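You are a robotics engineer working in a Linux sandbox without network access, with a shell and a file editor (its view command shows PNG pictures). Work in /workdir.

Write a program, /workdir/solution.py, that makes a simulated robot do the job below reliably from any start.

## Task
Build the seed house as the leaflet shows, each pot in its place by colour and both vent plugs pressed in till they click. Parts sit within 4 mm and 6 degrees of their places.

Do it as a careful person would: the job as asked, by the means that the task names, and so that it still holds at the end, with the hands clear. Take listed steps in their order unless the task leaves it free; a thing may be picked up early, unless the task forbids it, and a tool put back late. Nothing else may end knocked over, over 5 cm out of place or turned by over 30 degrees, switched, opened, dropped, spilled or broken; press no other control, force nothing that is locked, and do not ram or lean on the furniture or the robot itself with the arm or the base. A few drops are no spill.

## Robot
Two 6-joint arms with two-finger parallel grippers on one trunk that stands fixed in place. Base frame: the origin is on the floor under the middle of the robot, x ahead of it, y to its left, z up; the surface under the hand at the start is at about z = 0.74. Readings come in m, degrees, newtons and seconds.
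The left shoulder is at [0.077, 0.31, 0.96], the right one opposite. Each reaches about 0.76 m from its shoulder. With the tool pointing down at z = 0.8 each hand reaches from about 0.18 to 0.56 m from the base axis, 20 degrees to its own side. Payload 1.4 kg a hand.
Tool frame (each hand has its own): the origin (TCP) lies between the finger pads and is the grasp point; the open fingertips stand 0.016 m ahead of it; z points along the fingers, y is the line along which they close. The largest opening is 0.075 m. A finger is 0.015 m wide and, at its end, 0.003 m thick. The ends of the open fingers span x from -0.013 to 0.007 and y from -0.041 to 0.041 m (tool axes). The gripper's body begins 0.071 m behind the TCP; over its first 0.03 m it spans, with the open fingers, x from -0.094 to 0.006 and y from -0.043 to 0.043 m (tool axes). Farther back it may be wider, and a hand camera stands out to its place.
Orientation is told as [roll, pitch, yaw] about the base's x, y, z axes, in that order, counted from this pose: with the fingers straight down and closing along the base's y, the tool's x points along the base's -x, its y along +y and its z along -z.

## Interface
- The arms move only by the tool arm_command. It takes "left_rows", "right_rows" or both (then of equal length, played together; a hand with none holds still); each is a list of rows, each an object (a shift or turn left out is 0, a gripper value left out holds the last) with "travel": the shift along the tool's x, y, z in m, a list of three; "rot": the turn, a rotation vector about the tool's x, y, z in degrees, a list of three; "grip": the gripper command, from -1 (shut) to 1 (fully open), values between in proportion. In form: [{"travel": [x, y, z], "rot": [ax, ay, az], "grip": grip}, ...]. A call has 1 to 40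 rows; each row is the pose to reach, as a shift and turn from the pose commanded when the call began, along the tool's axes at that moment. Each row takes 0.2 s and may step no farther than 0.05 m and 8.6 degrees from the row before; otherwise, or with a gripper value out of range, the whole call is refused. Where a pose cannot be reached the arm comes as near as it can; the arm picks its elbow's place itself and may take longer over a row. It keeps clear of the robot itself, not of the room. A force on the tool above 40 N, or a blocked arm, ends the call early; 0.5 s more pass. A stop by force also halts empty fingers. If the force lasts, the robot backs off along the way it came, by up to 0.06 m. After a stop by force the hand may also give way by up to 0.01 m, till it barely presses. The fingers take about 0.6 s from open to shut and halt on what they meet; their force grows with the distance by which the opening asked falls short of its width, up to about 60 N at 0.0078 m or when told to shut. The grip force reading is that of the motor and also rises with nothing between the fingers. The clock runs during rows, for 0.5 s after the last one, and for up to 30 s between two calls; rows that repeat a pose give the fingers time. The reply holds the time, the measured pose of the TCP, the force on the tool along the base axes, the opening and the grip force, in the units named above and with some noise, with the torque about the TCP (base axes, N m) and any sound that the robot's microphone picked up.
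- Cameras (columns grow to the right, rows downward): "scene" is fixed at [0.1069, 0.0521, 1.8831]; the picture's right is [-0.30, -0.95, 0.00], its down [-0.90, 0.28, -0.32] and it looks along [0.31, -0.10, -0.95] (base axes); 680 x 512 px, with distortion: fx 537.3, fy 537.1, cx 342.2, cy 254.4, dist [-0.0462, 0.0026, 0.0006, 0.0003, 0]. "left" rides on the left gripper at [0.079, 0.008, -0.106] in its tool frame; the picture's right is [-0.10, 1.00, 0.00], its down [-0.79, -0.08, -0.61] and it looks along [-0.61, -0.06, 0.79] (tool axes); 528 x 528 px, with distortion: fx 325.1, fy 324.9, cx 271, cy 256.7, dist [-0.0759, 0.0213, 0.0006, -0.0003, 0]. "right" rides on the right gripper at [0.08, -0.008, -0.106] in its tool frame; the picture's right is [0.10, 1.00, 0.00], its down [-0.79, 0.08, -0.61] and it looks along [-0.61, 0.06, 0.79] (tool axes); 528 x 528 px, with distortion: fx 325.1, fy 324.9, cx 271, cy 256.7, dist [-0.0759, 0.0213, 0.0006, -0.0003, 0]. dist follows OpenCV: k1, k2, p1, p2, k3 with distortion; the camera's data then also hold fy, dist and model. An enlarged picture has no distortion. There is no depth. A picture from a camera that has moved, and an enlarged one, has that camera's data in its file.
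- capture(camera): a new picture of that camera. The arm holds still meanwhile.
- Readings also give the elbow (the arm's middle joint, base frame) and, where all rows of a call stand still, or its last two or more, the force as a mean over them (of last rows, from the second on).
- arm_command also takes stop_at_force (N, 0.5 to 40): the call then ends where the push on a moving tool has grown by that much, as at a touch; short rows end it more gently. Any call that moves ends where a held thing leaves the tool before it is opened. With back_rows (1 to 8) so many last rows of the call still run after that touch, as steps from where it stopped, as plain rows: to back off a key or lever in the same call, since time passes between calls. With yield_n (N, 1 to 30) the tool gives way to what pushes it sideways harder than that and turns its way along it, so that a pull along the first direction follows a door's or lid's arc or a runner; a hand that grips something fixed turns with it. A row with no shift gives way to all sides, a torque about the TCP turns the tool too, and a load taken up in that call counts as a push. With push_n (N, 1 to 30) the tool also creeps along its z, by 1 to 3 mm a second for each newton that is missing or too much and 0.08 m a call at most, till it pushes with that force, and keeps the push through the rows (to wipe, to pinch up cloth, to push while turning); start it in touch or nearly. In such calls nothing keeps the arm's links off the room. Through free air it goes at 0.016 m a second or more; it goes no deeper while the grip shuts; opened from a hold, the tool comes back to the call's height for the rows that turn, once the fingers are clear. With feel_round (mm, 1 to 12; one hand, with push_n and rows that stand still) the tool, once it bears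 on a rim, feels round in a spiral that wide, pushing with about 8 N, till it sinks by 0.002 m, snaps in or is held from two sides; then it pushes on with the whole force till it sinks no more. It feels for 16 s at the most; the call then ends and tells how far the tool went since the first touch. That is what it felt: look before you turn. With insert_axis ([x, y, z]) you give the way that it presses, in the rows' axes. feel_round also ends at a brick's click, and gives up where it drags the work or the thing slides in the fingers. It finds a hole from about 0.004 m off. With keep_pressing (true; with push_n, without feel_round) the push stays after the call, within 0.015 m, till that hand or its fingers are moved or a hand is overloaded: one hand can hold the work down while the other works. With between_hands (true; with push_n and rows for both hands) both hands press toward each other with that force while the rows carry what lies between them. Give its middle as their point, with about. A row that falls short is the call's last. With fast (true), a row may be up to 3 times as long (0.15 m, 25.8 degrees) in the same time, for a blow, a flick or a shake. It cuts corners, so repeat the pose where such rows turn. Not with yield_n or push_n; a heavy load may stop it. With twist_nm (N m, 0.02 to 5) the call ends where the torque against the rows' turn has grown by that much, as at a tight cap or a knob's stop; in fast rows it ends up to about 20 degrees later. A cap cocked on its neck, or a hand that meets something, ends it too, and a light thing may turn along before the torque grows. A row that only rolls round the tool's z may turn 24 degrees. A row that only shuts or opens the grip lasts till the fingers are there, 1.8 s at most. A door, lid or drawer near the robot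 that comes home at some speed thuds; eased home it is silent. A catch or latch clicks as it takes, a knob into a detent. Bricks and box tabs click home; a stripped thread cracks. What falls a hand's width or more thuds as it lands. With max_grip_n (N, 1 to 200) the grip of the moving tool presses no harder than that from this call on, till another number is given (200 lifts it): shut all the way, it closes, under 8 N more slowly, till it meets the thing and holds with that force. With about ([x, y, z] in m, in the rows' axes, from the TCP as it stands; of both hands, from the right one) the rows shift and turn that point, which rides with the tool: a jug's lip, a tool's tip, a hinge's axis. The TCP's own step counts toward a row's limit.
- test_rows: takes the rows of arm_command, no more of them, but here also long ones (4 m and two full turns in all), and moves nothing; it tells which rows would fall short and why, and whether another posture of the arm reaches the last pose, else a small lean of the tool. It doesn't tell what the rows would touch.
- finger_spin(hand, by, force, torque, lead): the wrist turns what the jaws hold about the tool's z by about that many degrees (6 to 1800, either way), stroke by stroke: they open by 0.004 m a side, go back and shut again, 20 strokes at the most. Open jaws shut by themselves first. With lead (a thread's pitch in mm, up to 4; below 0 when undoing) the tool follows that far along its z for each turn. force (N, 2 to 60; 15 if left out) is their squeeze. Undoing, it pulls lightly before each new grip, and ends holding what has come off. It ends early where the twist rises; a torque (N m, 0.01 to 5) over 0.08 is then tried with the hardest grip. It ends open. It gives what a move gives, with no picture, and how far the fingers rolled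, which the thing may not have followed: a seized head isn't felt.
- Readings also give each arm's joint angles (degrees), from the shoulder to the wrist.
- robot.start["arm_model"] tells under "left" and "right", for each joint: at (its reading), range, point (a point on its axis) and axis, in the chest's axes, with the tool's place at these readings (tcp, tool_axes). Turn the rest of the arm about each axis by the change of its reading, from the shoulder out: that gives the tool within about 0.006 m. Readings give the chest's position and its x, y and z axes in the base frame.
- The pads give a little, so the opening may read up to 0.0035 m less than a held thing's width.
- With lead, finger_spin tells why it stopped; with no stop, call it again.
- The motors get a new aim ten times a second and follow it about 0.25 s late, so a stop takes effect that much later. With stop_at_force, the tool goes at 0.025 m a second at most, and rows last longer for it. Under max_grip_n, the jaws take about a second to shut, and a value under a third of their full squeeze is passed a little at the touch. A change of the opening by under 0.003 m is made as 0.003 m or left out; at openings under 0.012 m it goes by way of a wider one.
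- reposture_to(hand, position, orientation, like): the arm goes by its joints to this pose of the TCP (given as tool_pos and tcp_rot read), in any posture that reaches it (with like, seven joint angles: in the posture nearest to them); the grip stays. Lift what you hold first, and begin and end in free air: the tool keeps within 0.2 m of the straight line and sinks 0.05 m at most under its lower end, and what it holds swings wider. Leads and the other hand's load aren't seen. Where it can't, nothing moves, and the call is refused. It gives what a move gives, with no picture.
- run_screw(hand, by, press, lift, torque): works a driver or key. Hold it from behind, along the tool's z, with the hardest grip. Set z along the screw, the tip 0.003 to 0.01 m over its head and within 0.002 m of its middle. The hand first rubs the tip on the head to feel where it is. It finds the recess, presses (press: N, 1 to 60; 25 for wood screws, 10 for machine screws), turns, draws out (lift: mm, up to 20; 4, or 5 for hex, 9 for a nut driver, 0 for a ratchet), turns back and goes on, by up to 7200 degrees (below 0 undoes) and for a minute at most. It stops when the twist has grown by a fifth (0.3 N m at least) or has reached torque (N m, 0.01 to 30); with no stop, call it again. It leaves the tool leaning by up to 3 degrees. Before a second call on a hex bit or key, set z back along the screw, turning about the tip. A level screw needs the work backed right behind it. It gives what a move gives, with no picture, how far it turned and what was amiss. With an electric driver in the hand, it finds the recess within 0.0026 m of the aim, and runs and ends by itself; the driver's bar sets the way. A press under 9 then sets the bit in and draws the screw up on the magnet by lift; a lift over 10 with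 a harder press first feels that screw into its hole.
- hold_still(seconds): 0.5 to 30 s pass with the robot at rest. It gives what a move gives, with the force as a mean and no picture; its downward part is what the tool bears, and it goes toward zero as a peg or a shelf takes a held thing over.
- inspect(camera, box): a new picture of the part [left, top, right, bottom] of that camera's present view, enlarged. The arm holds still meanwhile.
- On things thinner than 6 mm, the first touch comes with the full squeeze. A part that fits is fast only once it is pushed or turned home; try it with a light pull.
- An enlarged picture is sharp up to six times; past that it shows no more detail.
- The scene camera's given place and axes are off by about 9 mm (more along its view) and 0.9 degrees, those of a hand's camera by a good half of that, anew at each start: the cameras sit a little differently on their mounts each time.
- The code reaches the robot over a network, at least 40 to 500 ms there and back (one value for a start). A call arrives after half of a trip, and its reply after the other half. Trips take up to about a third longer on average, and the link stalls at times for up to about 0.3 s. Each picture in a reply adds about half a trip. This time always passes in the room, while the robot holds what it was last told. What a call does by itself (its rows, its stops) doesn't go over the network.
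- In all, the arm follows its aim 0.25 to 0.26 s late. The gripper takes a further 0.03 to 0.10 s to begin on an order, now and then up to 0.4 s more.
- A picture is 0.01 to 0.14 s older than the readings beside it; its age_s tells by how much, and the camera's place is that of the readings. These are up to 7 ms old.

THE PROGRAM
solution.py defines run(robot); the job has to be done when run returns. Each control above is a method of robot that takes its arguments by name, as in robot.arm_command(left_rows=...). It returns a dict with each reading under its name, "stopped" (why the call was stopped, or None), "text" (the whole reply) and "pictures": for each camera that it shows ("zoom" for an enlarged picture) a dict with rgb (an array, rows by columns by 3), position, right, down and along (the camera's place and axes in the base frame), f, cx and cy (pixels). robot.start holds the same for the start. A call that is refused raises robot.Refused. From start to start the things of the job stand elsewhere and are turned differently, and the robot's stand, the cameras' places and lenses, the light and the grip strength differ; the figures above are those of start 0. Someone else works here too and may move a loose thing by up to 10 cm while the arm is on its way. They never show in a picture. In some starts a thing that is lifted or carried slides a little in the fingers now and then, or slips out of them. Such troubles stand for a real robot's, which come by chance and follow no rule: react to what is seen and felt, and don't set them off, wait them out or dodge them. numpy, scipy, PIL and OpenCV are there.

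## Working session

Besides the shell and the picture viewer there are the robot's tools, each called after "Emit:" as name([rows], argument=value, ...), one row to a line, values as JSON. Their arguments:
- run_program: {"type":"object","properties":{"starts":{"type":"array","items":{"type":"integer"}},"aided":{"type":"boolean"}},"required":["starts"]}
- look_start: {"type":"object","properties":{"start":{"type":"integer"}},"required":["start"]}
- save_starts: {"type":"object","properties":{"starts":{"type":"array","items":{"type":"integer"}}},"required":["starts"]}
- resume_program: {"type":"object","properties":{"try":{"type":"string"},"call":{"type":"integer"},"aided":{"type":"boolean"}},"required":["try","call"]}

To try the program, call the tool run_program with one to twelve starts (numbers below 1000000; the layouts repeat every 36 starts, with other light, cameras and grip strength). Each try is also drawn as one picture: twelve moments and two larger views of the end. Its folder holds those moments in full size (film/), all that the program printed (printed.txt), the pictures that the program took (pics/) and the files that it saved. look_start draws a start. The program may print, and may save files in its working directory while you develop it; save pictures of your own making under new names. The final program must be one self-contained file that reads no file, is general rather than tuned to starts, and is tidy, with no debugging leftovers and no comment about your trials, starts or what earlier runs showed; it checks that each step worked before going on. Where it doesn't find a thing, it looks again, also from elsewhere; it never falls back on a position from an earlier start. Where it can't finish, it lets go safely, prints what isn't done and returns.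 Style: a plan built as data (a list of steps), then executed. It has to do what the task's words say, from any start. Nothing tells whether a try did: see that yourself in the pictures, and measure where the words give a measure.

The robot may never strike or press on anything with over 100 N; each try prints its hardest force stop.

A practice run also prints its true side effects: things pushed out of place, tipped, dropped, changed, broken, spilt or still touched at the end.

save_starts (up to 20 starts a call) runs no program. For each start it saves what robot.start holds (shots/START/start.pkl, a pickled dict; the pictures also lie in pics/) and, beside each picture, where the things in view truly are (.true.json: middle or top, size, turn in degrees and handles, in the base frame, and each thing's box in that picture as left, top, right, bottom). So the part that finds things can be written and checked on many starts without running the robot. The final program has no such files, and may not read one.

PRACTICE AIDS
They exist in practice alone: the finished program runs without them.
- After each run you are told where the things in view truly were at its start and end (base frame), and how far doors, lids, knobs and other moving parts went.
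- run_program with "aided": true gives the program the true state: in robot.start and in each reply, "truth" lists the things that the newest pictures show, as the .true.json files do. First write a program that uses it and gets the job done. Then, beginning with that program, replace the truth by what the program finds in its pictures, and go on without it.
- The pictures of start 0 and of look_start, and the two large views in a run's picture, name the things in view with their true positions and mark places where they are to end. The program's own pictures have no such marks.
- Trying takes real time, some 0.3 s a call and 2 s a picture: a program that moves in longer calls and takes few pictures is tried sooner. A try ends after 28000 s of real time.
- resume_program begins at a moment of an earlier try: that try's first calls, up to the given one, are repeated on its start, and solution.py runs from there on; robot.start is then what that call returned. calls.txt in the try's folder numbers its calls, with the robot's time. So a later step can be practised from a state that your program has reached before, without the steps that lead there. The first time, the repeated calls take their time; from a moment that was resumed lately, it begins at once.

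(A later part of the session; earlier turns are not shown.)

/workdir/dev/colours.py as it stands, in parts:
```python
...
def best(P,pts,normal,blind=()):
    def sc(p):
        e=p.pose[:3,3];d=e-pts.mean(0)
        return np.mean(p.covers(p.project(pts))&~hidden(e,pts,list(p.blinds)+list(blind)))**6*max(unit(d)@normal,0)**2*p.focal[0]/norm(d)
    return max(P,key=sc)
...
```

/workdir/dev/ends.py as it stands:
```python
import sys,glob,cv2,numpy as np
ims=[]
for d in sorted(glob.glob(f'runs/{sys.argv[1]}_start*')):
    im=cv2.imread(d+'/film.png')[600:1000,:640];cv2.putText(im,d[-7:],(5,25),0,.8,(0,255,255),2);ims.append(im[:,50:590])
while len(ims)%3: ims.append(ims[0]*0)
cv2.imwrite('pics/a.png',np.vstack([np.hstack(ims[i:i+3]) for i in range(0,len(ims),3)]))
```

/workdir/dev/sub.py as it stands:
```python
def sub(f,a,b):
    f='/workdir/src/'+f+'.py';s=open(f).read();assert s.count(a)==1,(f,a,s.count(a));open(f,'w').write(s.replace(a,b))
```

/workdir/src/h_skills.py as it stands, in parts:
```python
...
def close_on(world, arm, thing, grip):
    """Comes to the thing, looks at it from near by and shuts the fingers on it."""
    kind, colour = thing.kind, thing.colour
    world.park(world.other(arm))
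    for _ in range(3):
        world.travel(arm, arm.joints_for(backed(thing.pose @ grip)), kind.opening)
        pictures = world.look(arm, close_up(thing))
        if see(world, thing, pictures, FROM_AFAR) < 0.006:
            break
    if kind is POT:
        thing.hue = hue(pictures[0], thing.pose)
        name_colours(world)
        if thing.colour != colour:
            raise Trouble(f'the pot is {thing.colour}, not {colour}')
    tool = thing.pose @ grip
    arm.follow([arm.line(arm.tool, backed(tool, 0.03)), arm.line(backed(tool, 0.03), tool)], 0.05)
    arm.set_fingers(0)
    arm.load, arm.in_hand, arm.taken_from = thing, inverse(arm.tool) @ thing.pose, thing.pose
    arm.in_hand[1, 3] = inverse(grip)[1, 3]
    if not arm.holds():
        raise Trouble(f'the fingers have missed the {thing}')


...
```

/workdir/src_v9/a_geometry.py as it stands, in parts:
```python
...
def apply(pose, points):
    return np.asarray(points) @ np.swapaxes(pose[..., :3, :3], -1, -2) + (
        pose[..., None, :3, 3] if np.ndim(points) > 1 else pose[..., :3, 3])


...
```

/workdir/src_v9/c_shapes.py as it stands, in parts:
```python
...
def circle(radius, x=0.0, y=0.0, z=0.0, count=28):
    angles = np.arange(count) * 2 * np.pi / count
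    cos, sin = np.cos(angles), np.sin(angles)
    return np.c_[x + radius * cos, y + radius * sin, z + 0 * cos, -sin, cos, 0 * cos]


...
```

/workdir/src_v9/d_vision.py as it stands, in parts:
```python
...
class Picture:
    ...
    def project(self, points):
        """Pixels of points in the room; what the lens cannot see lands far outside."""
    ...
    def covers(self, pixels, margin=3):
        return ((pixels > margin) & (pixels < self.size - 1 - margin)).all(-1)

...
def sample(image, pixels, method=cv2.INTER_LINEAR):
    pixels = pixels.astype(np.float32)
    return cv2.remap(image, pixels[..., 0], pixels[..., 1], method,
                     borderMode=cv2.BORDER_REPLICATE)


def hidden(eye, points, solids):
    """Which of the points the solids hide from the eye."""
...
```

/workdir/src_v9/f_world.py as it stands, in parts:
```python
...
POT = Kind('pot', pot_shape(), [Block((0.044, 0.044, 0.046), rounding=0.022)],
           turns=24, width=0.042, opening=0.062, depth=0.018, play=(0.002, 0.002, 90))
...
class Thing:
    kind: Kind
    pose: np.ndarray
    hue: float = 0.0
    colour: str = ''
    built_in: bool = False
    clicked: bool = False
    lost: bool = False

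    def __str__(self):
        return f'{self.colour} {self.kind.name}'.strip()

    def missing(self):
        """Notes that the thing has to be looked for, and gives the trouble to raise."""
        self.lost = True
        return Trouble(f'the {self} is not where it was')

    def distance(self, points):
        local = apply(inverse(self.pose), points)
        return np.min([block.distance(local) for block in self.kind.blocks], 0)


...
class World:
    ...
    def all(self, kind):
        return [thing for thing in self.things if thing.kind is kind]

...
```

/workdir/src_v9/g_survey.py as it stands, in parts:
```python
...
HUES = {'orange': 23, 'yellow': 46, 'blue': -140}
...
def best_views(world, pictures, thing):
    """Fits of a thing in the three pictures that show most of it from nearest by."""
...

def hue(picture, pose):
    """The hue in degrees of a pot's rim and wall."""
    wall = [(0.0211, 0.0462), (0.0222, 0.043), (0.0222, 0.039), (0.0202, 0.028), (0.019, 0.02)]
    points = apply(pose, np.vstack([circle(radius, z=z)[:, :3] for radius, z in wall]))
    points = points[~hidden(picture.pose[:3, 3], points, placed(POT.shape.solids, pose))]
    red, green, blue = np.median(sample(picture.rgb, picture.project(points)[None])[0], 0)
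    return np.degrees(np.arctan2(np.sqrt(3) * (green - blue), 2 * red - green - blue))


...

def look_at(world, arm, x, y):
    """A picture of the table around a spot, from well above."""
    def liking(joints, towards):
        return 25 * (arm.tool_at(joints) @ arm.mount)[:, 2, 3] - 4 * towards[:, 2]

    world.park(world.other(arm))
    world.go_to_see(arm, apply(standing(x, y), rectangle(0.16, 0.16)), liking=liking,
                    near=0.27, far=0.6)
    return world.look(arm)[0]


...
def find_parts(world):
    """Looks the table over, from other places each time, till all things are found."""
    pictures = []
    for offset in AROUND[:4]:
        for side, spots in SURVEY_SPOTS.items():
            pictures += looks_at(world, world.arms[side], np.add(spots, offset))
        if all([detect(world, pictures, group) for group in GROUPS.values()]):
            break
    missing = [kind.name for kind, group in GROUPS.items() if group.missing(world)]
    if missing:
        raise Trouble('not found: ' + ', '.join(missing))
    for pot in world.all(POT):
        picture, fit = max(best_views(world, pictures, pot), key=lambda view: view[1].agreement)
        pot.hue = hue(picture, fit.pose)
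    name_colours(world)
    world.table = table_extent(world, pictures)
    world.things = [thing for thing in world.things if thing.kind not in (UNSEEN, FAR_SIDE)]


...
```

```bash
cd /workdir && cp -r src src_v10 && cat > /tmp/e.py <<'EOF'
exec(open('/workdir/dev/sub.py').read())
s=open('/workdir/src/g_survey.py').read()
a=s.index('def hue(');b=s.index('def look_at(')
s=s[:a]+'''def hue(views):
    """The hue in degrees of a pot's rim, from pairs of a picture and the pot's pose in it."""
    rim, colours = np.vstack([circle(radius, z=0.0462)[:, :3] for radius in (0.0201, 0.0211)]), []
    for picture, pose in views:
        points = apply(pose, rim)
        pixels = picture.project(points)
        shown = picture.covers(pixels) & ~hidden(picture.pose[:3, 3], points, picture.blinds)
        colours += list(sample(picture.rgb, pixels[None])[0, shown])
    red, green, blue = np.median(colours, 0)
    return np.degrees(np.arctan2(np.sqrt(3) * (green - blue), 2 * red - green - blue))


def name_colours(world):
    """Gives each colour to the two pots whose hues fit it best.

    A pot in its place keeps its name, and one seen from near gets none that is quite unlike it.
    """
    def misfit(pot, name):
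        likeness = np.cos(np.radians(pot.hue - HUES[name]))
        return 99 * (pot.built_in and name != pot.colour) + 9 * (pot.met and likeness < 0) - likeness

    pots, names = world.all(POT), 2 * list(HUES)
    misfits = [[misfit(pot, name) for name in names] for pot in pots]
    for index, name in zip(*linear_sum_assignment(misfits)):
        pots[index].colour = names[name]


'''+s[b:]
open('/workdir/src/g_survey.py','w').write(s)
sub('g_survey','''        picture, fit = max(best_views(world, pictures, pot), key=lambda view: view[1].agreement)
        pot.hue = hue(picture, fit.pose)
''','''        views = list(best_views(world, pictures, pot))
        least = 0.75 * max(fit.agreement for _, fit in views)
        pot.hue = hue([(picture, fit.pose) for picture, fit in views if fit.agreement >= least])
''')
sub('g_survey','''        return 99 * (pot.built_in and name != pot.colour) + 9 * (pot.met and likeness < 0) - likeness
''','''        renamed, unlike = pot.built_in and name != pot.colour, pot.seen_near and likeness < 0
        return 99 * renamed + 9 * unlike - likeness
''')
sub('f_world',"    colour: str = ''\n","    colour: str = ''\n    seen_near: bool = False\n")
sub('h_skills',"        thing.hue = hue(pictures[0], thing.pose)\n","        thing.hue, thing.seen_near = hue([(pictures[0], thing.pose)]), True\n")
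EOF
python3 /tmp/e.py; grep -v "stops so far\| fit \|STATE" runs/057_start183/trace.txt | sed -n '/STEP put the roof/,/STEP set the plugs/p' | head -90
```

```text
 361 STEP put the roof on cpu 104
 361 TAKE roof left cost 0.06 lean 20 [0.5  0.58] -> [ 0.36 -0.06  0.86]
 366   closed 0.0136 off [-0.4  0.   0.5  0.  -0.1  0.3]
 372    obs [-5.  -6.5  7.2 -1.1  1.4  0.1] new [-3.4 -0.  -5.5] miss [-6.  -7.4  0.2] 
 381    obs [ 1.2 -0.7  7.3  1.1 -1.  -0.3] new [ 0.9 -0.9  0.7] miss [ 0.2 -1.7 -0.8] 
 399    obs [-0.5 -1.4  4.5  2.4 -1.9 -0.1] new [-0.2 -0.2 -0.2] miss [-1.2 -2.  -0.4] 
 410    obs [ 0.7  0.6  5.4  2.4 -1.5  0.1] new [-0.2 -0.3 -0.3] miss [-0.  -0.1  0.3] 
 411    dip [-6.8  7.7 -0.1]
 413    obs [ 2.1 -1.9 -1.5  1.2 -1.7  0. ] new [1.1 0.  1.7] miss [ 2.3 -1.7 -0. ] 
 427    obs [-0.5  0.1  5.   1.5 -0.7  0.1] new [-0.5 -0.  -0.7] miss [-1.2 -0.6  0.2] 
 445    obs [ 0.3 -0.1  4.2  3.2 -2.7  0.2] new [-0.4  0.2 -0.6] miss [-0.3 -0.6  0.3] 
 446    dip [-4.4  5.  -0.7]
 448    obs [-2.4 -3.1 -5.9  1.9 -1.2  0.3] new [0.6 0.2 1.1] miss [-1.5 -2.3  0.7] 
 467    obs [-1.6 -1.9  3.3  3.6 -2.4 -0.5] new [-0.8 -0.4 -0.8] miss [-2.  -2.3 -1.5] 
 481    obs [ 0.1 -0.8  5.1  4.8 -3.9  0.3] new [-0.  -0.3 -0.1] miss [-0.7 -1.5  0.4] 
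 499    obs [-0.6 -0.6  6.2  5.9 -4.6  0.5] new [-0.2 -0.   1.1] miss [-1.5 -1.4  0.7] 
 517    obs [-3.3 -3.2  4.   5.9 -3.7  0.8] new [-0.2 -0.6 -0.2] miss [-3.8 -3.8  1.6] 
 535    obs [-3.1 -3.2  4.   6.4 -3.5  0.7] new [-0.4 -0.4  0.1] miss [-3.7 -3.7  1.2] 
 553    obs [-3.5 -2.8  4.1  7.  -3.1  0.7] new [-0.1 -0.2  0.3] miss [-4.1 -3.4  1.3] 
 571    obs [-2.8 -2.9  3.5  7.5 -2.4  0.3] new [-0.3  0.2 -0.2] miss [-3.3 -3.3  0.5] 
 589    obs [-2.4 -2.   3.7  8.7 -1.7  0.1] new [-0.6  0.4 -0.4] miss [-2.9 -2.5  0.1] 
 607    obs [-1.4 -2.2  5.   9.1 -2.1  0.3] new [ 0.1 -0.4  0.2] miss [-2.1 -2.9  0.4] 
 608    dip [-1.9  1.3  5.9]
 610    obs [-3.8 -7.   1.2  8.  -1.1  0.5] new [0.3 0.5 0.7] miss [-4.  -7.2  1. ] 
 629    obs [-1.  -0.5  4.1  4.4 -2.7  0.3] new [-0.7  0.5 -0.7] miss [-1.6 -1.   0.5] 
 647    obs [ 0.4  0.3  6.7  6.7 -4.5 -0.1] new [-0.9 -0.4 -0.4] miss [-0.6 -0.6 -0.9] 
 648    dip [-3.4  2.4  3.1]
 650    obs [-3.7 -5.3 -2.4  4.7 -1.7  0.2] new [0.6 0.1 1.5] miss [-3.4 -5.   0.3] 
 661    obs [-1.4 -0.4  4.9  1.9 -1.6  0.2] new [-1.3 -0.4 -2.1] miss [-2.1 -1.1  0.5] 
 675    obs [ 0.7  0.1  9.1  4.1 -3.6 -0. ] new [0.6 0.3 0.8] miss [-0.6 -1.1 -0.3] 
 676    dip [-1.6  2.4  4.2]
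 678    obs [-1.6 -4.5 -2.7  2.5 -2.9 -0.2] new [0.8 0.4 1.1] miss [-1.2 -4.1 -0.7] 
 697    obs [-0.  -1.8  3.5  2.4 -1.8  0.2] new [-0.4 -0.  -0.9] miss [-0.5 -2.3  0.4] 
 715    obs [-2.3 -3.4  3.2  4.9 -4.1  0.2] new [-0.2 -0.3 -0.3] miss [-2.7 -3.9  0.1] 
 733    obs [-1.9 -3.5  4.3  5.8 -4.3  0.5] new [-1.1  0.2  0.6] miss [-2.5 -4.   0.7] 
 751    obs [-1.9 -3.5  3.8  6.4 -3.7  0.8] new [ 0.2 -0.5  0.2] miss [-2.5 -4.1  1.6] 
 769    obs [-2.7 -4.2  3.2  7.7 -2.7  0.3] new [-0.6 -0.  -0.3] miss [-3.2 -4.7  0.3] 
 787    obs [-3.2 -6.   2.5  9.1 -1.1  0.4] new [ 0.1 -0.5  0.8] miss [-3.5 -6.4  0.7] 
 805    obs [-0.1 -4.4  5.1 11.  -1.2  0.9] new [-0.4 -0.7  0.1] miss [-0.9 -5.1  2. ] 
 806   TROUBLE the roof does not go in
 813    obs [-4.4 -3.6 12.4 -0.2  2.4 -0.2] new [1.1 2.2 1.4] miss [-6.1 -5.2 -0.6] 
 829    obs [ 0.7 -0.7  6.4  2.  -1.3 -0.2] new [ 0.1 -0.5 -0.3] miss [-0.1 -1.5 -0.6] 
 842    obs [ 0.5 -0.   6.4  2.2 -0.8 -0.3] new [ 0.  -0.1  0.2] miss [-0.4 -0.9 -0.8] 
 843    dip [-0.2  1.1  2.6]
 845    obs [-0.4 -2.3 -6.8  0.9  0.1 -0.3] new [0.3 0.6 0.5] miss [ 0.6 -1.3 -0.7] IN
 846    home True [ 0.6 -2.2 -0.3  0.1 -0.3 -0.2]
 846   let go [-5.3  4.3 -1.2] [ 0.4  1.5 -1.4  1.1 -0.4 -0.1]
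 849   SEATED roof [ 0.8 -0.6 -0.6  0.2 -0.4 -0.2]
 849 STEP set the plugs in the vents cpu 168
```

```bash
cd /workdir && grep -v "stops so far\|STATE" runs/057_start185/trace.txt | sed -n '/STEP put the roof/,/STEP set the plugs/p' | head -40; echo; grep -n "TROUBLE\|STEP\|!" runs/057_start186/trace.txt | grep -v "stops so far" | cut -c1-220; python3 dev/ends.py 057
```

```text
 408 STEP put the roof on cpu 125
 408 TAKE roof left cost 0.04 lean 15 [0.48 0.45] -> [ 0.33 -0.02  0.86]
 411       fit roof 0.65 225 [ 2.4  1.4 -1.3  0.6 -0.1 -0.4] #240
 413   TROUBLE the fingers have missed the roof
 414   let go [-3.9 -0.8  1.9] [-0.1  0.5 -0.1 -0.5  0.4 -0. ]
 419       fit roof 0.59 291 [-14.3   1.9   0.2  -0.    0.2  -0. ] #241
 419       fit ? 0.87 284 [-0.9 -6.5  0.4  0.1  0.   1.3] #242
 419   FOUND roof [0.428, 0.445, 0.74] 0.0
 419 TAKE roof left cost 0.30 lean 50 [0.43 0.45] -> [ 0.33 -0.02  0.86]
 421       fit roof 0.8 248 [ 1.7 -3.5 -2.   0.9 -0.1  0.4] #243
 423   closed 0.0136 off [-0.3  0.   1.2  0.2  0.  -0.2]
 425       fit roof 0.73 194 [-0.1 -0.5 -0.2  0.3 -0.2 -0. ] #244
 429       fit ? 0.57 590 [ 4.3 -2.4 -1.3  0.4  0.  -0.1] #245
 429       fit ? 0.57 593 [ 4.5 -2.4 -1.2  0.4 -0.  -0.1] #246
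 429       fit roof 0.79 486 [-1.3 -1.4 -2.1 -0.3 -0.4  0.2] #247
 429    obs [-6.6 -5.9  5.3 -1.7  1.2  0.2] new [-1.3 -1.4 -2.1] miss [-7.3 -6.8  0.4] 
 448       fit ? 0.59 592 [ 4.4 -1.7 -2.   0.3  0.2  0. ] #248
 448       fit ? 0.56 596 [ 5.6 -1.7 -1.3  0.3 -0.  -0.2] #249
 448       fit roof 0.76 467 [-0.6 -0.2  1.3  0.1  0.4 -0.2] #250
 448    obs [ 0.6  0.9  5.1 -1.4  1.1 -0.3] new [-0.6 -0.2  1.3] miss [-0.1  0.  -0.7] 
 449    dip [-3.   2.4  0. ]
 451       fit ? 0.66 535 [ 4.7 -1.5 -1.7  0.2  0.2 -0.1] #251
 451       fit roof 0.86 477 [-0.   0.3  0.5  0.3 -0.3  0. ] #252
 451    obs [ 1.8  2.6 -3.8 -1.3  1.1 -0.8] new [-0.   0.3  0.5] miss [ 2.3  3.3 -2.1] 
 467       fit ? 0.55 607 [ 5.8 -1.2 -1.6  0.4  0.  -0.3] #253
 467       fit ? 0.55 607 [ 6.  -1.3 -1.4  0.4  0.  -0.3] #254
 467       fit roof 0.78 461 [-0.3 -0.5 -0.7 -0.2  0.   0.1] #255
 467    obs [ 0.8  1.2  6.1 -1.   0.8  0.1] new [-0.3 -0.5 -0.7] miss [-0.   0.1  0.1] 
 468    dip [-1.7  1.8  2.1]
 470       fit ? 0.62 541 [ 6.  -1.1 -1.8  0.4 -0.  -0.4] #256
 470       fit roof 0.88 473 [ 0.5  0.1  0.5  0.2 -0.6 -0.1] #257
 470    obs [ 1.5  1.8 -3.4 -1.6  0.9 -0.2] new [0.5 0.1 0.5] miss [ 2.   2.4 -0.5] 
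 480       fit ? 0.55 610 [ 6.2 -1.  -1.7  0.3 -0.  -0.3] #258
 480       fit ? 0.55 611 [ 6.4 -1.1 -1.6  0.3 -0.1 -0.3] #259
 480       fit roof 0.78 468 [-0.1 -0.5 -0.7 -0.1  0.2 -0.1] #260
 480    obs [-0.2  0.3  4.8 -0.8  0.7  0.2] new [-0.1 -0.5 -0.7] miss [-0.8 -0.5  0.4] 
 481    dip [-2.5  2.1  2. ]
 483       fit ? 0.62 541 [ 6.4 -0.9 -1.8  0.3 -0.  -0.3] #261
 483       fit roof 0.87 475 [ 0.8  0.1  0.9  0.1 -0.4  0.1] #262
 483    obs [ 1.5  1.5 -4.3 -1.2  0.8 -0.1] new [0.8 0.1 0.9] miss [ 2.1  2.3 -0.1] 

1:   0 STEP learn how the cameras sit cpu 0
4:   4 STEP find the base cpu 1
7:   7 STEP learn the arms' errors cpu 1
21:  35 STEP find the parts cpu 9
50:  54 STEP find the base's front cpu 16
53:  57 STEP set the base within reach cpu 17
62:  67 STEP set the back row of pots cpu 33
124: 118 STEP set the front row of pots cpu 43
187: 171 STEP stand the posts in their sockets cpu 56
277: 258   TROUBLE the right arm fell short: stopped in row 2 (right hand): the force on the tool passed its limit at 40 N (the readings are from after the stop); the commanded pose is now the measured one
310: 276 STEP slide the long panes in cpu 78
389: 325 STEP slide the short panes in cpu 88
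678: 523   TROUBLE the short pane does not go in
713: 545 STEP put the roof on cpu 128
816: 624 STEP set the plugs in the vents cpu 146
1272:1040   TROUBLE the plug does not go in
1318:1076   TROUBLE the fingers have missed the plug
1475:1211 STEP press the plugs till they click cpu 179
1504:1238 STEP take the hands away cpu 180
```

View /workdir/pics/a.png

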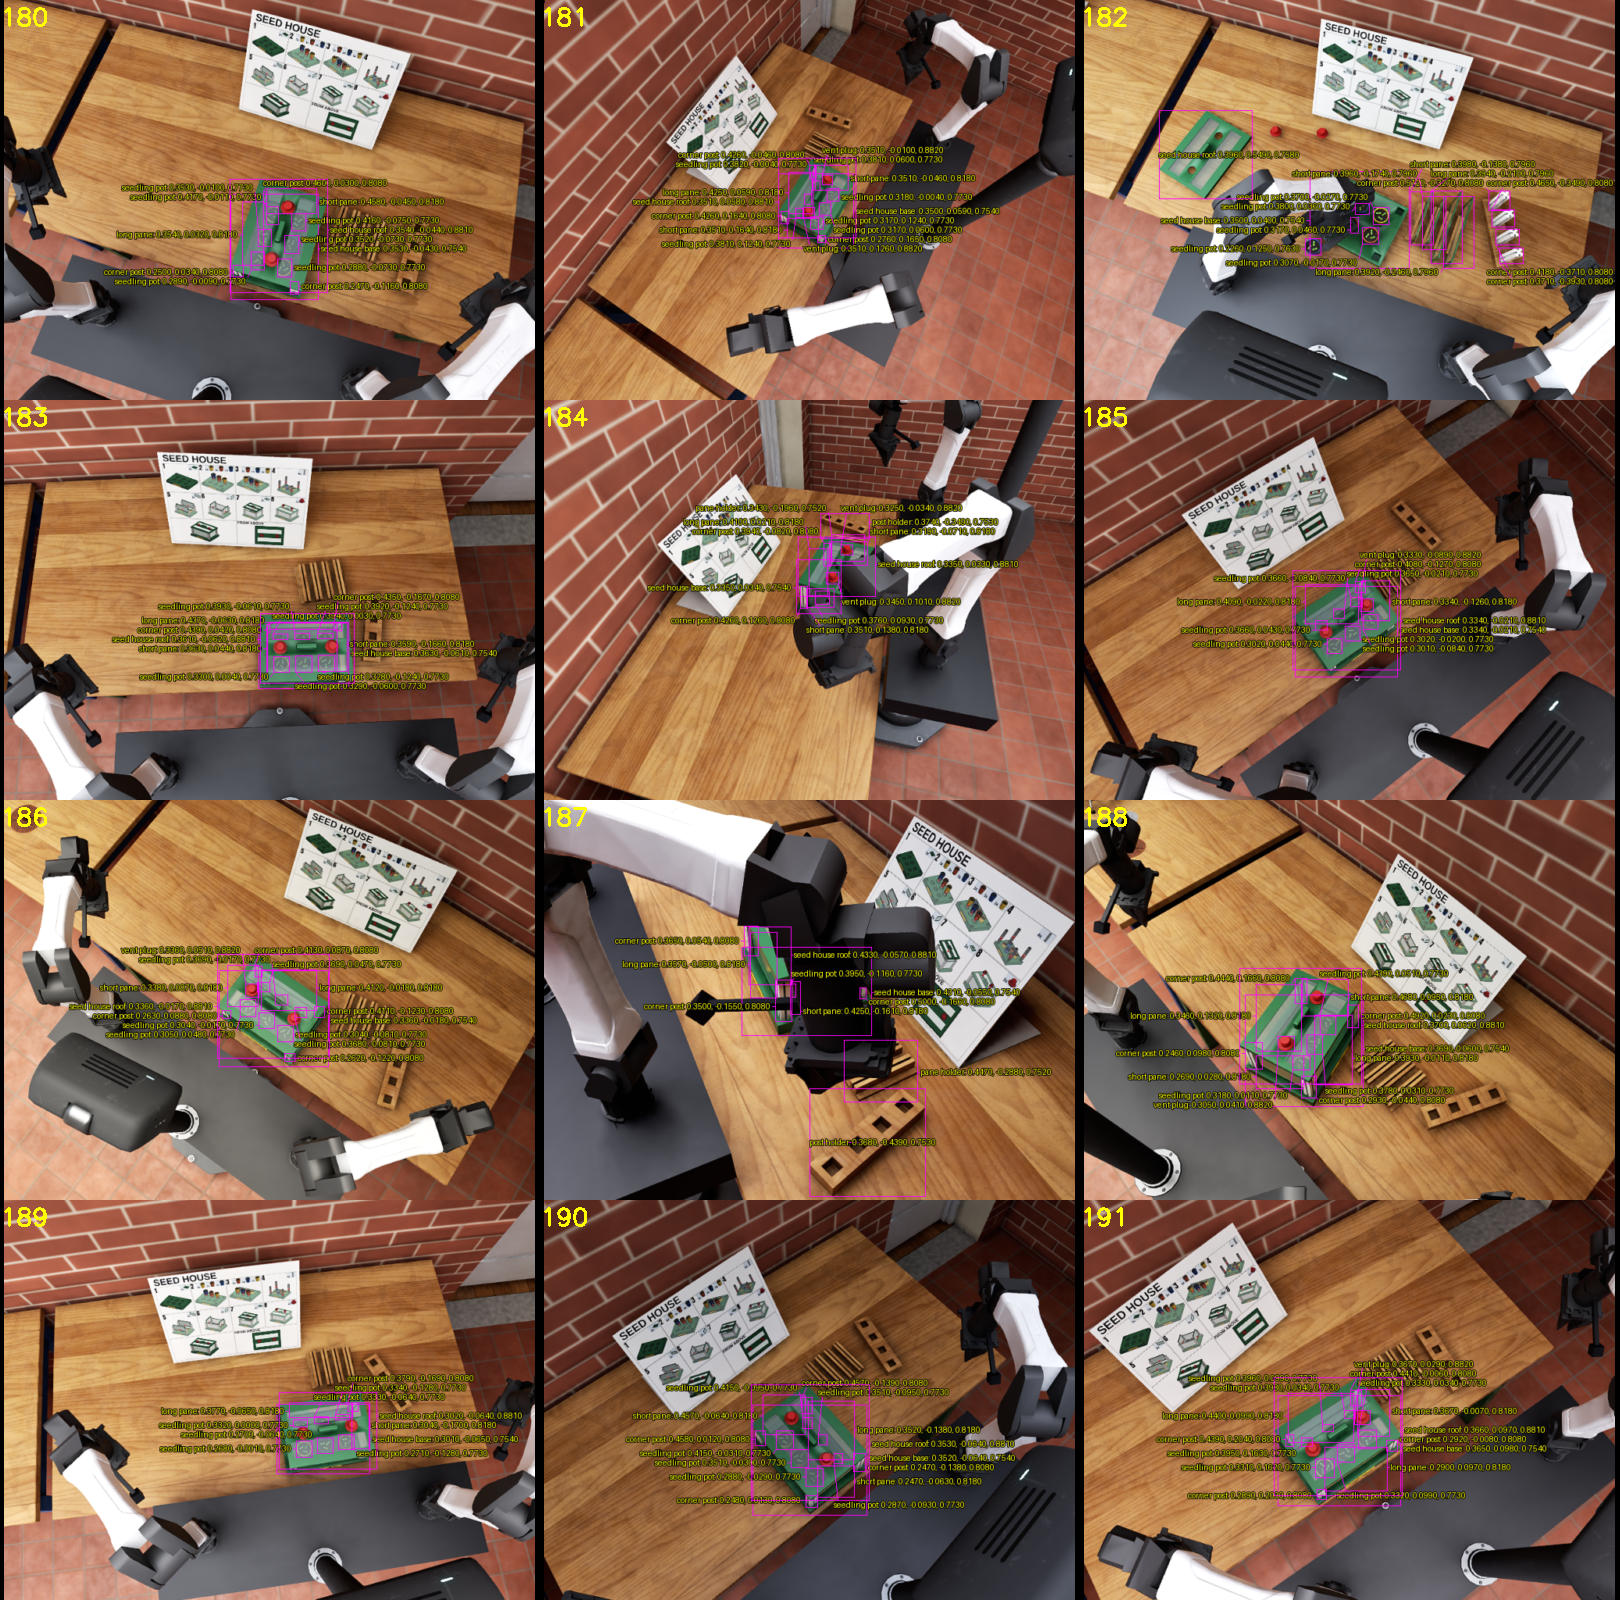

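```bash
cd /workdir && sed -n 255,300p runs/057_start186/trace.txt | grep -v "stops so far\|STATE" | cut -c1-200; echo ....; grep -v "stops so far\| fit \|STATE" runs/057_start186/trace.txt | sed -n '/STEP slide the short/,/STEP put the roof/p' | cut -c1-150
```

```text
 236       fit post 0.92 139 [ 0.2 -0.9 -1.1 -0.   0.3  0. ] #139
 238       fit post 0.93 139 [ 0.1  0.  -0.3  0.   0.1  0. ] #140
 238       fit ? 0.72 482 [ 1.2 -1.2 -0.9 -0.   0.1 -0.1] #141
 238    obs [ 0.   2.7 20.4  0.5  0.1  0.2] new [ 0.1  0.  -0.3] miss [-11.5  -6.6   0.1] 
 244       fit post 0.92 139 [ 0.1  0.1 -0.1  0.   0.   0. ] #142
 244       fit ? 0.72 465 [ 1.8 -0.6 -1.3 -0.1  0.1 -0.2] #143
 244    obs [ 4.7  3.5  6.9  1.  -1.1  0.2] new [ 0.1  0.1 -0.1] miss [0.7 0.3 0.1] 
 245    dip [1. 0. 3.]
 246       fit post 0.95 128 [-0.1  0.  -0.1  0.   0.1  0. ] #144
 246       fit ? 0.72 425 [ 1.2 -1.1 -2.1  0.1 -0.1 -0.1] #145
 246    obs [-1.2  1.1 -2.3 -0.5  0.5 -0.3] new [-0.1  0.  -0.1] miss [ 0.2  2.2 -0.2] 
 252       fit post 0.91 139 [ 0.2  0.   0.1  0.  -0.1  0. ] #146
 252       fit ? 0.72 466 [ 1.5 -1.3 -1.5 -0.1  0.1 -0.1] #147
 252    obs [ 5.4  2.6  4.9  1.4 -0.9  0.4] new [0.2 0.  0.1] miss [2.6 0.4 0.3] 
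 254       fit post 0.92 139 [ 0.   0.  -0.1 -0.   0.   0. ] #148
 254       fit ? 0.72 469 [ 1.5 -1.7 -1.3  0.  -0.1 -0.1] #149
 254    obs [ 2.1  3.4  7.5  1.3 -0.8  0. ] new [ 0.   0.  -0.1] miss [-2.3 -0.1  0. ] 
 256       fit post 0.91 138 [-0.   0.   0.2  0.  -0.1  0. ] #150
 256       fit ? 0.71 468 [ 1.5 -0.6 -1.8  0.2 -0.2 -0.1] #151
 256    obs [ 3.5  3.4  6.9  1.2 -1.3  0.1] new [-0.   0.   0.2] miss [-0.4  0.3  0.1] 
 258   TROUBLE the right arm fell short: stopped in row 2 (right hand): the force on the tool passed its limit at 40 N (the readings are from after the stop); the commanded pose is now the measured on
 262       fit post 0.93 139 [ 0.2 -0.   0.2 -0.  -0.2  0. ] #152
 262       fit ? 0.75 449 [ 2.8 -0.1 -1.6  0.1 -0.3 -0.3] #153
 262    obs [ 1.6 -2.  21.6 -0.5 -0.3  0. ] new [ 0.2 -0.   0.2] miss [-10.2   8.    0.1] 
 265       fit post 0.89 139 [-0.  0.  0.  0.  0.  0.] #154
 265       fit ? 0.75 430 [ 2.4  0.6 -1.1  0.1 -0.1 -0.4] #155
 265    obs [ 2.4 -2.2  6.4 -1.1 -0.8  0.3] new [-0.  0.  0.] miss [-1.3  0.9  0.2] 
 270       fit post 0.89 139 [-0.   0.   0.2  0.  -0.1  0. ] #156
 270       fit ? 0.77 434 [ 1.9 -0.1 -1.3  0.1 -0.1 -0.3] #157
 270    obs [ 3.7 -4.2  6.8 -1.2 -1.   0.4] new [-0.   0.   0.2] miss [-0.1 -1.   0.2] 
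 271    dip [-0.8 -1.   1.5]
 272       fit post 0.92 123 [ 0.6 -0.  -0.1 -0.  -0.3  0. ] #158
 272       fit ? 0.74 395 [ 2.3 -0.  -1.7  0.  -0.2 -0.5] #159
 272    obs [-0.4  0.1 -6.1  0.3  0.6  0.4] new [ 0.6 -0.  -0.1] miss [ 3.2 -2.9  0.2] IN
....
 325 STEP slide the short panes in cpu 88
 325 TAKE short pane right cost 0.17 lean 35 [ 0.46 -0.22] -> [0.34 0.09 0.77]
 330   closed 0.0022 off [ 0.5  0.   1.2 -0.  -0.3  0.1]
 336    obs [ 0.2 -0.9 14.7 -0.7  0.2  0.5] new [ 2.1  2.  -1.7] miss [-0.5 -4.5  1.4] 
 341    obs [ 0.8  1.4  6.7  1.  -0.6  0.1] new [-0.1 -0.1  0.4] miss [0.1 0.5 0.4] 
 342    dip [-1.3  0.1  1.6]
 345    obs [-0.5 -0.2 -6.4 -0.4  0.3  0.3] new [0.3 0.2 0.1] miss [0.  1.2 0.7] IN
 346    home True [ 0.1  0.6  0.3  0.2 -0.  -0.1]
 346   let go [0.3 1.5 4.7] [-0.   1.1  0.7 -0.6 -0.5  0.3]
 349   SEATED short pane [-0.1 -0.7  0.9 -0.2 -0.3  0.2]
 349 TAKE short pane right cost 0.16 lean 35 [ 0.45 -0.19] -> [ 0.33 -0.12  0.77]
 354   closed 0.0022 off [ 1.3  0.   1.2 -0.3 -0.2  0.1]
 360    obs [-2.6  5.8 22.1  0.2  1.3 -0. ] new [-0.3  4.   2.7] miss [-3.4  3.2 -0.5] 
 367    obs [ 0.7  0.   5.9  0.4 -1.6 -0.3] new [-0.2 -0.5  0.4] miss [-0.3 -1.5 -0.7] 
 371    obs [-0.1  1.1  5.7  0.6 -1.5  0.1] new [ 0.1 -0.2  0.2] miss [-0.6  0.1  0.2] 
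 372    dip [-2.2 -1.6  0.2]
 375    obs [-1.7 -0.5 -7.9 -1.   0.4  1. ] new [ 0.4 -0.4  0.3] miss [0.1 1.5 2.8] 
 383    obs [-0.7 -0.1  5.8  0.9 -0.8 -0.3] new [-0.4  0.9 -0.4] miss [-0.9 -1.6 -0.9] 
 389    obs [ 0.4  0.9  6.6  0.9 -1.  -0. ] new [-0.1 -0.1  0.2] miss [-0.5 -0.4 -0.1] 
 390    dip [1.4 2.7 1.2]
 393    obs [-1.7 -1.  -9.  -0.8  1.2  1.4] new [ 0.  -0.5  0.1] miss [0.1 1.1 3.9] 
 400    obs [-1.4 -0.2  5.8  0.5 -0.3 -0.2] new [-0.5  0.8 -0. ] miss [-1.3 -1.9 -0.6] 
 407    obs [ 0.6  1.1  6.6  0.3 -0.2 -0. ] new [-0.1 -0.4  0.5] miss [-0.3 -0.2 -0. ] 
 408    dip [-3.4 -3.2  2.2]
 411    obs [ 4.   1.9  4.  -0.1 -0.5 -0.9] new [0.4 0.1 0.9] miss [ 1.6  1.6 -2.6] 
 416    obs [ 4.1  0.6  5.1  0.8 -1.  -0.2] new [-0.3  0.  -0.5] miss [ 1.5 -0.4 -0.7] 
 421    obs [ 2.5  1.4  7.3  1.3 -0.9 -0.1] new [-0.1 -0.2 -0.4] miss [ 0.5  0.2 -0.3] 
 422    dip [-4.9 -4.5  2.6]
 425    obs [ 5.2  1.4  3.   0.6 -1.4 -0.5] new [0.6 0.1 1.2] miss [ 2.3  1.3 -1.4] 
 431    obs [ 0.7  0.9  4.7  0.5 -0.2  0.1] new [-0.7  0.1 -1.2] miss [-0.1  0.1  0.3] 
 432    dip [-3.9 -4.   1.6]
 435    obs [ 7.6  1.7  3.5  0.1 -1.  -0.8] new [ 0.6 -0.2  1.2] miss [ 3.5  1.5 -2.1] 
 441    obs [ 4.9  1.7  6.3  1.1 -1.2  0.4] new [-0.2  0.6 -0.9] miss [1.8 0.9 1. ] 
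 447    obs [ 2.7  0.1  6.2  1.3 -1.2  0.1] new [ 0.1 -0.4 -0.2] miss [ 0.7 -1.5  0.1] 
 448    dip [-3.1 -3.   5.6]
 451    obs [ 5.7  0.5  2.7  0.4 -1.5 -0.3] new [0.2 0.4 0.7] miss [ 2.6 -0.  -0.8] 
 457    obs [ 2.6  2.   6.5  0.9 -1.1  0.1] new [-0.1  0.1 -0.9] miss [0.7 1.2 0.2] 
 458    dip [-5.  -4.2  3.5]
 461    obs [ 6.3  3.1  2.8  0.4 -1.5 -0.6] new [ 0.5 -0.8  1.2] miss [ 2.9  3.7 -1.8] 
 467    obs [ 2.4  1.2  4.6  0.9 -0.8  0.4] new [-0.4  0.2 -1.4] miss [0.7 0.6 1.2] 
 473    obs [ 0.5  0.3  6.   1.3 -1.1  0. ] new [0.6 0.4 0. ] miss [-0.4 -1.1  0. ] 
 474    dip [-4.2 -3.6  3.1]
 477    obs [ 5.2  0.8  2.7  0.4 -1.5 -0.6] new [ 0.4 -0.7  1.3] miss [ 2.3  0.5 -1.6] 
 486    obs [ 4.6  1.8  4.4  1.  -0.8  0.2] new [-0.5  0.4 -1.5] miss [1.9 1.5 0.6] 
 492    obs [ 2.8  0.9  6.9  1.2 -1.  -0. ] new [-0.  -0.1 -0.3] miss [ 0.7 -0.4 -0.1] 
 493    dip [-3.9 -3.4  4.1]
 496    obs [ 8.6  0.7  2.9  0.1 -1.2 -0.9] new [0.5 0.1 1.8] miss [ 4.   0.3 -2.5] 
 503    obs [-1.1  1.7  5.1  0.8  0.2  0.3] new [-0.  -0.1  0. ] miss [-1.1  1.1  0.8] 
 504    dip [-1.6 -1.2 -0.4]
 507    obs [ -5.1   1.  -13.5  -1.4   2.4  -0.4] new [-0.5 -0.  -0.5] miss [-1.   5.3 -1.1] 
 512    obs [ 0.3 -1.4  6.2  0.6 -1.1  0. ] new [ 0.5 -0.1 -0.4] miss [-0.5 -3.5  0.1] 
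 518    obs [ 2.7  0.5  5.9  1.2 -0.6  0.2] new [ 0.2  0.3 -0.4] miss [ 0.8 -0.8  0.6] 
 519    dip [-2.9 -2.8  5.6]
 522    obs [10.2  1.4  1.7  0.2 -2.2 -0.9] new [ 0.7 -0.5  0.8] miss [ 4.9  1.6 -2.4] 
 523   TROUBLE the short pane does not go in
 531    obs [-0.5  0.4 18.6 -0.1  0.4 -0.8] new [ 2.7 -0.2 -2.1] miss [-2.  -3.8 -2.4] 
 537    obs [ 0.3  1.5  6.3  0.5 -0.6  0.2] new [0.1 0.8 0.8] miss [-0.5  0.6  0.7] 
 538    dip [-1.2 -2.   0.7]
 541    obs [-1.9  0.3 -7.7 -0.9  1.3 -0.2] new [ 0.2 -0.5  0.2] miss [-0.   2.5 -0.7] IN
 542    home True [ 1.   4.3  3.1  0.8 -0.1 -0.1]
 542   let go [-0.8  1.6  7. ] [-0.3  1.3  1.2 -1.1  0.  -0.9]
 545   SEATED short pane [ 1.3 -0.4 -1.5 -0.5  0.4  1.1]
 545 STEP put the roof on cpu 128
```

```bash
cd /workdir && grep -v "stops so far\| fit \|STATE" runs/057_start186/trace.txt | sed -n '/STEP set the plugs/,$p' | cut -c1-130 | awk 'NR<=42 || NR>=75' | head -130
```

```text
 624 STEP set the plugs in the vents cpu 146
 624 TAKE plug left cost 0.31 lean 15 [0.56 0.2 ] -> [ 0.33 -0.08  0.87]
 630   closed 0.0205 off [ 1.3 -0.3  0.7 -0.1 -0.2 -0. ]
 636    obs [-3.5 -0.2 14.8 -0.4 -0.8 -0.4] new [ 0.8 -0.3 -0.3] miss [-6.   0.2 -0. ] 
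 655    obs [-2.7 -0.2  2.  -0.9 -5.2 -0. ] new [0.1 0.1 0. ] miss [-3.  -0.1 -0. ] 
 673    obs [ -3.2   0.2   2.3  -0.9 -10.8  -0.1] new [ 0.   0.1 -0. ] miss [-3.6  0.3 -0. ] 
 691    obs [ -0.7  -0.3   2.3  -1.5 -15.9  -0.2] new [0.1 0.3 0.1] miss [-1.1 -0.2  0. ] 
 692    dip [-0.4  0.2  1.9]
 694    obs [  0.8  -0.7  -0.7  -1.5 -15.6  -0.1] new [-0.1 -0.2 -0.1] miss [ 0.9 -0.7  0. ] 
 713    obs [-2.7  0.5  3.1 -0.8 -5.4 -0.3] new [0. 0. 0.] miss [-3.3  0.6 -0. ] 
 731    obs [-1.1 -0.4  7.2 -1.5 -9.8 -0.2] new [-0.   0.  -0.1] miss [-2.4 -0.2 -0. ] 
 749    obs [ -2.8  -0.4   2.9  -1.5 -14.3  -0.5] new [ 0.1 -0.   0. ] miss [-3.4 -0.3 -0. ] 
 761    obs [  1.   -0.7   7.   -1.7 -17.3  -0.4] new [-0.1  0.   0. ] miss [-0.2 -0.4 -0. ] 
 762    dip [ 1.8 -0.5  4.9]
 764    obs [  0.8  -0.5  -1.   -1.8 -16.2  -0.3] new [ 0.1  0.1 -0.1] miss [ 1.  -0.5 -0. ] 
 783    obs [-3.4  0.5  2.1 -0.5 -5.7 -0.1] new [-0.1 -0.1  0. ] miss [-3.8  0.6 -0. ] 
 801    obs [ -0.9  -0.9   5.3  -1.  -11.3  -0.4] new [-0. -0. -0.] miss [-1.8 -0.7 -0. ] 
 819    obs [ -2.5  -0.1   3.6  -1.8 -15.3  -0.6] new [ 0.  0. -0.] miss [-3.1  0.  -0. ] 
 828    obs [  1.7  -0.9   7.2  -1.7 -16.9  -0.7] new [-0. -0.  0.] miss [ 0.5 -0.7 -0. ] 
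 829    dip [-0.8  2.   4.2]
 831    obs [  0.6  -0.3  -0.8  -1.5 -15.7  -0.7] new [-0.1  0.   0. ] miss [ 0.7 -0.4 -0. ] 
 850    obs [-2.6  0.3  0.9 -0.6 -5.8 -0.1] new [-0.1 -0.1  0. ] miss [-2.7  0.3 -0. ] 
 868    obs [ -2.3   0.    4.4  -1.  -11.4  -0.3] new [ 0.1 -0.2 -0.1] miss [-3.   0.2 -0. ] 
 886    obs [ -0.    0.4   4.8  -1.6 -15.9  -0.4] new [-0.   0.3  0.1] miss [-0.9  0.6 -0. ] 
 887    dip [-1.   1.5  4.8]
 889    obs [  0.8   0.2  -1.3  -1.7 -15.3  -0.4] new [ 0.  0. -0.] miss [ 1.   0.2 -0. ] 
 893    obs [ 0.3  0.3  3.9  0.3 -1.5  0.1] new [-0.1  0.   0. ] miss [-0.4  0.4  0. ] 
 894    dip [ 0.9 -1.1  5.6]
 896    obs [-2.   0.6 -0.2  0.4 -0.8 -0.1] new [ 0.  0. -0.] miss [-1.9  0.6 -0. ] 
 915    obs [-3.   0.5  2.1 -0.7 -5.1 -0.1] new [-0.  -0.1 -0. ] miss [-3.4  0.6 -0. ] 
 933    obs [ -0.9  -1.4   2.4  -1.4 -10.7  -0.6] new [ 0. -0. -0.] miss [-1.3 -1.3 -0. ] 
 951    obs [ -2.   -0.2   4.8  -1.8 -15.6  -0.9] new [-0.   0.   0.1] miss [-2.9 -0.  -0. ] 
 959    obs [  2.4  -1.2   7.7  -1.8 -16.5  -0.9] new [-0.  0. -0.] miss [ 1. -1. -0.] 
 960    dip [ 0.9 -0.5  6.5]
 962    obs [  1.3  -1.2  -1.6  -1.8 -14.7  -0.9] new [-0.1 -0.  -0. ] miss [ 1.6 -1.2 -0. ] 
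 981    obs [-3.2  1.3  1.8 -0.8 -5.9  0.1] new [-0.1 -0.   0.1] miss [-3.5  1.3  0. ] 
 999    obs [ -3.3   0.8   3.4  -1.1 -11.5   0. ] new [-0.   0.2  0. ] miss [-3.9  0.9  0. ] 
1017    obs [  1.1   0.4   5.   -1.9 -15.   -0.2] new [ 0.  -0.1  0. ] miss [0.2 0.6 0. ] 
1018    dip [-3.6  5.   3.2]
1020    obs [  1.1  -0.2  -1.5  -1.8 -14.7  -0.3] new [ 0.1 -0.1 -0.1] miss [ 1.4 -0.3 -0. ] 
1039    obs [-5.1  0.6  1.4 -0.8 -6.4 -0.1] new [-0.1  0.1  0. ] miss [-5.4  0.7 -0. ] 
1040   TROUBLE the plug does not go in
1225   CLICK
1238   CLICK
1238 STEP take the hands away cpu 180
1239 END cpu 180
```

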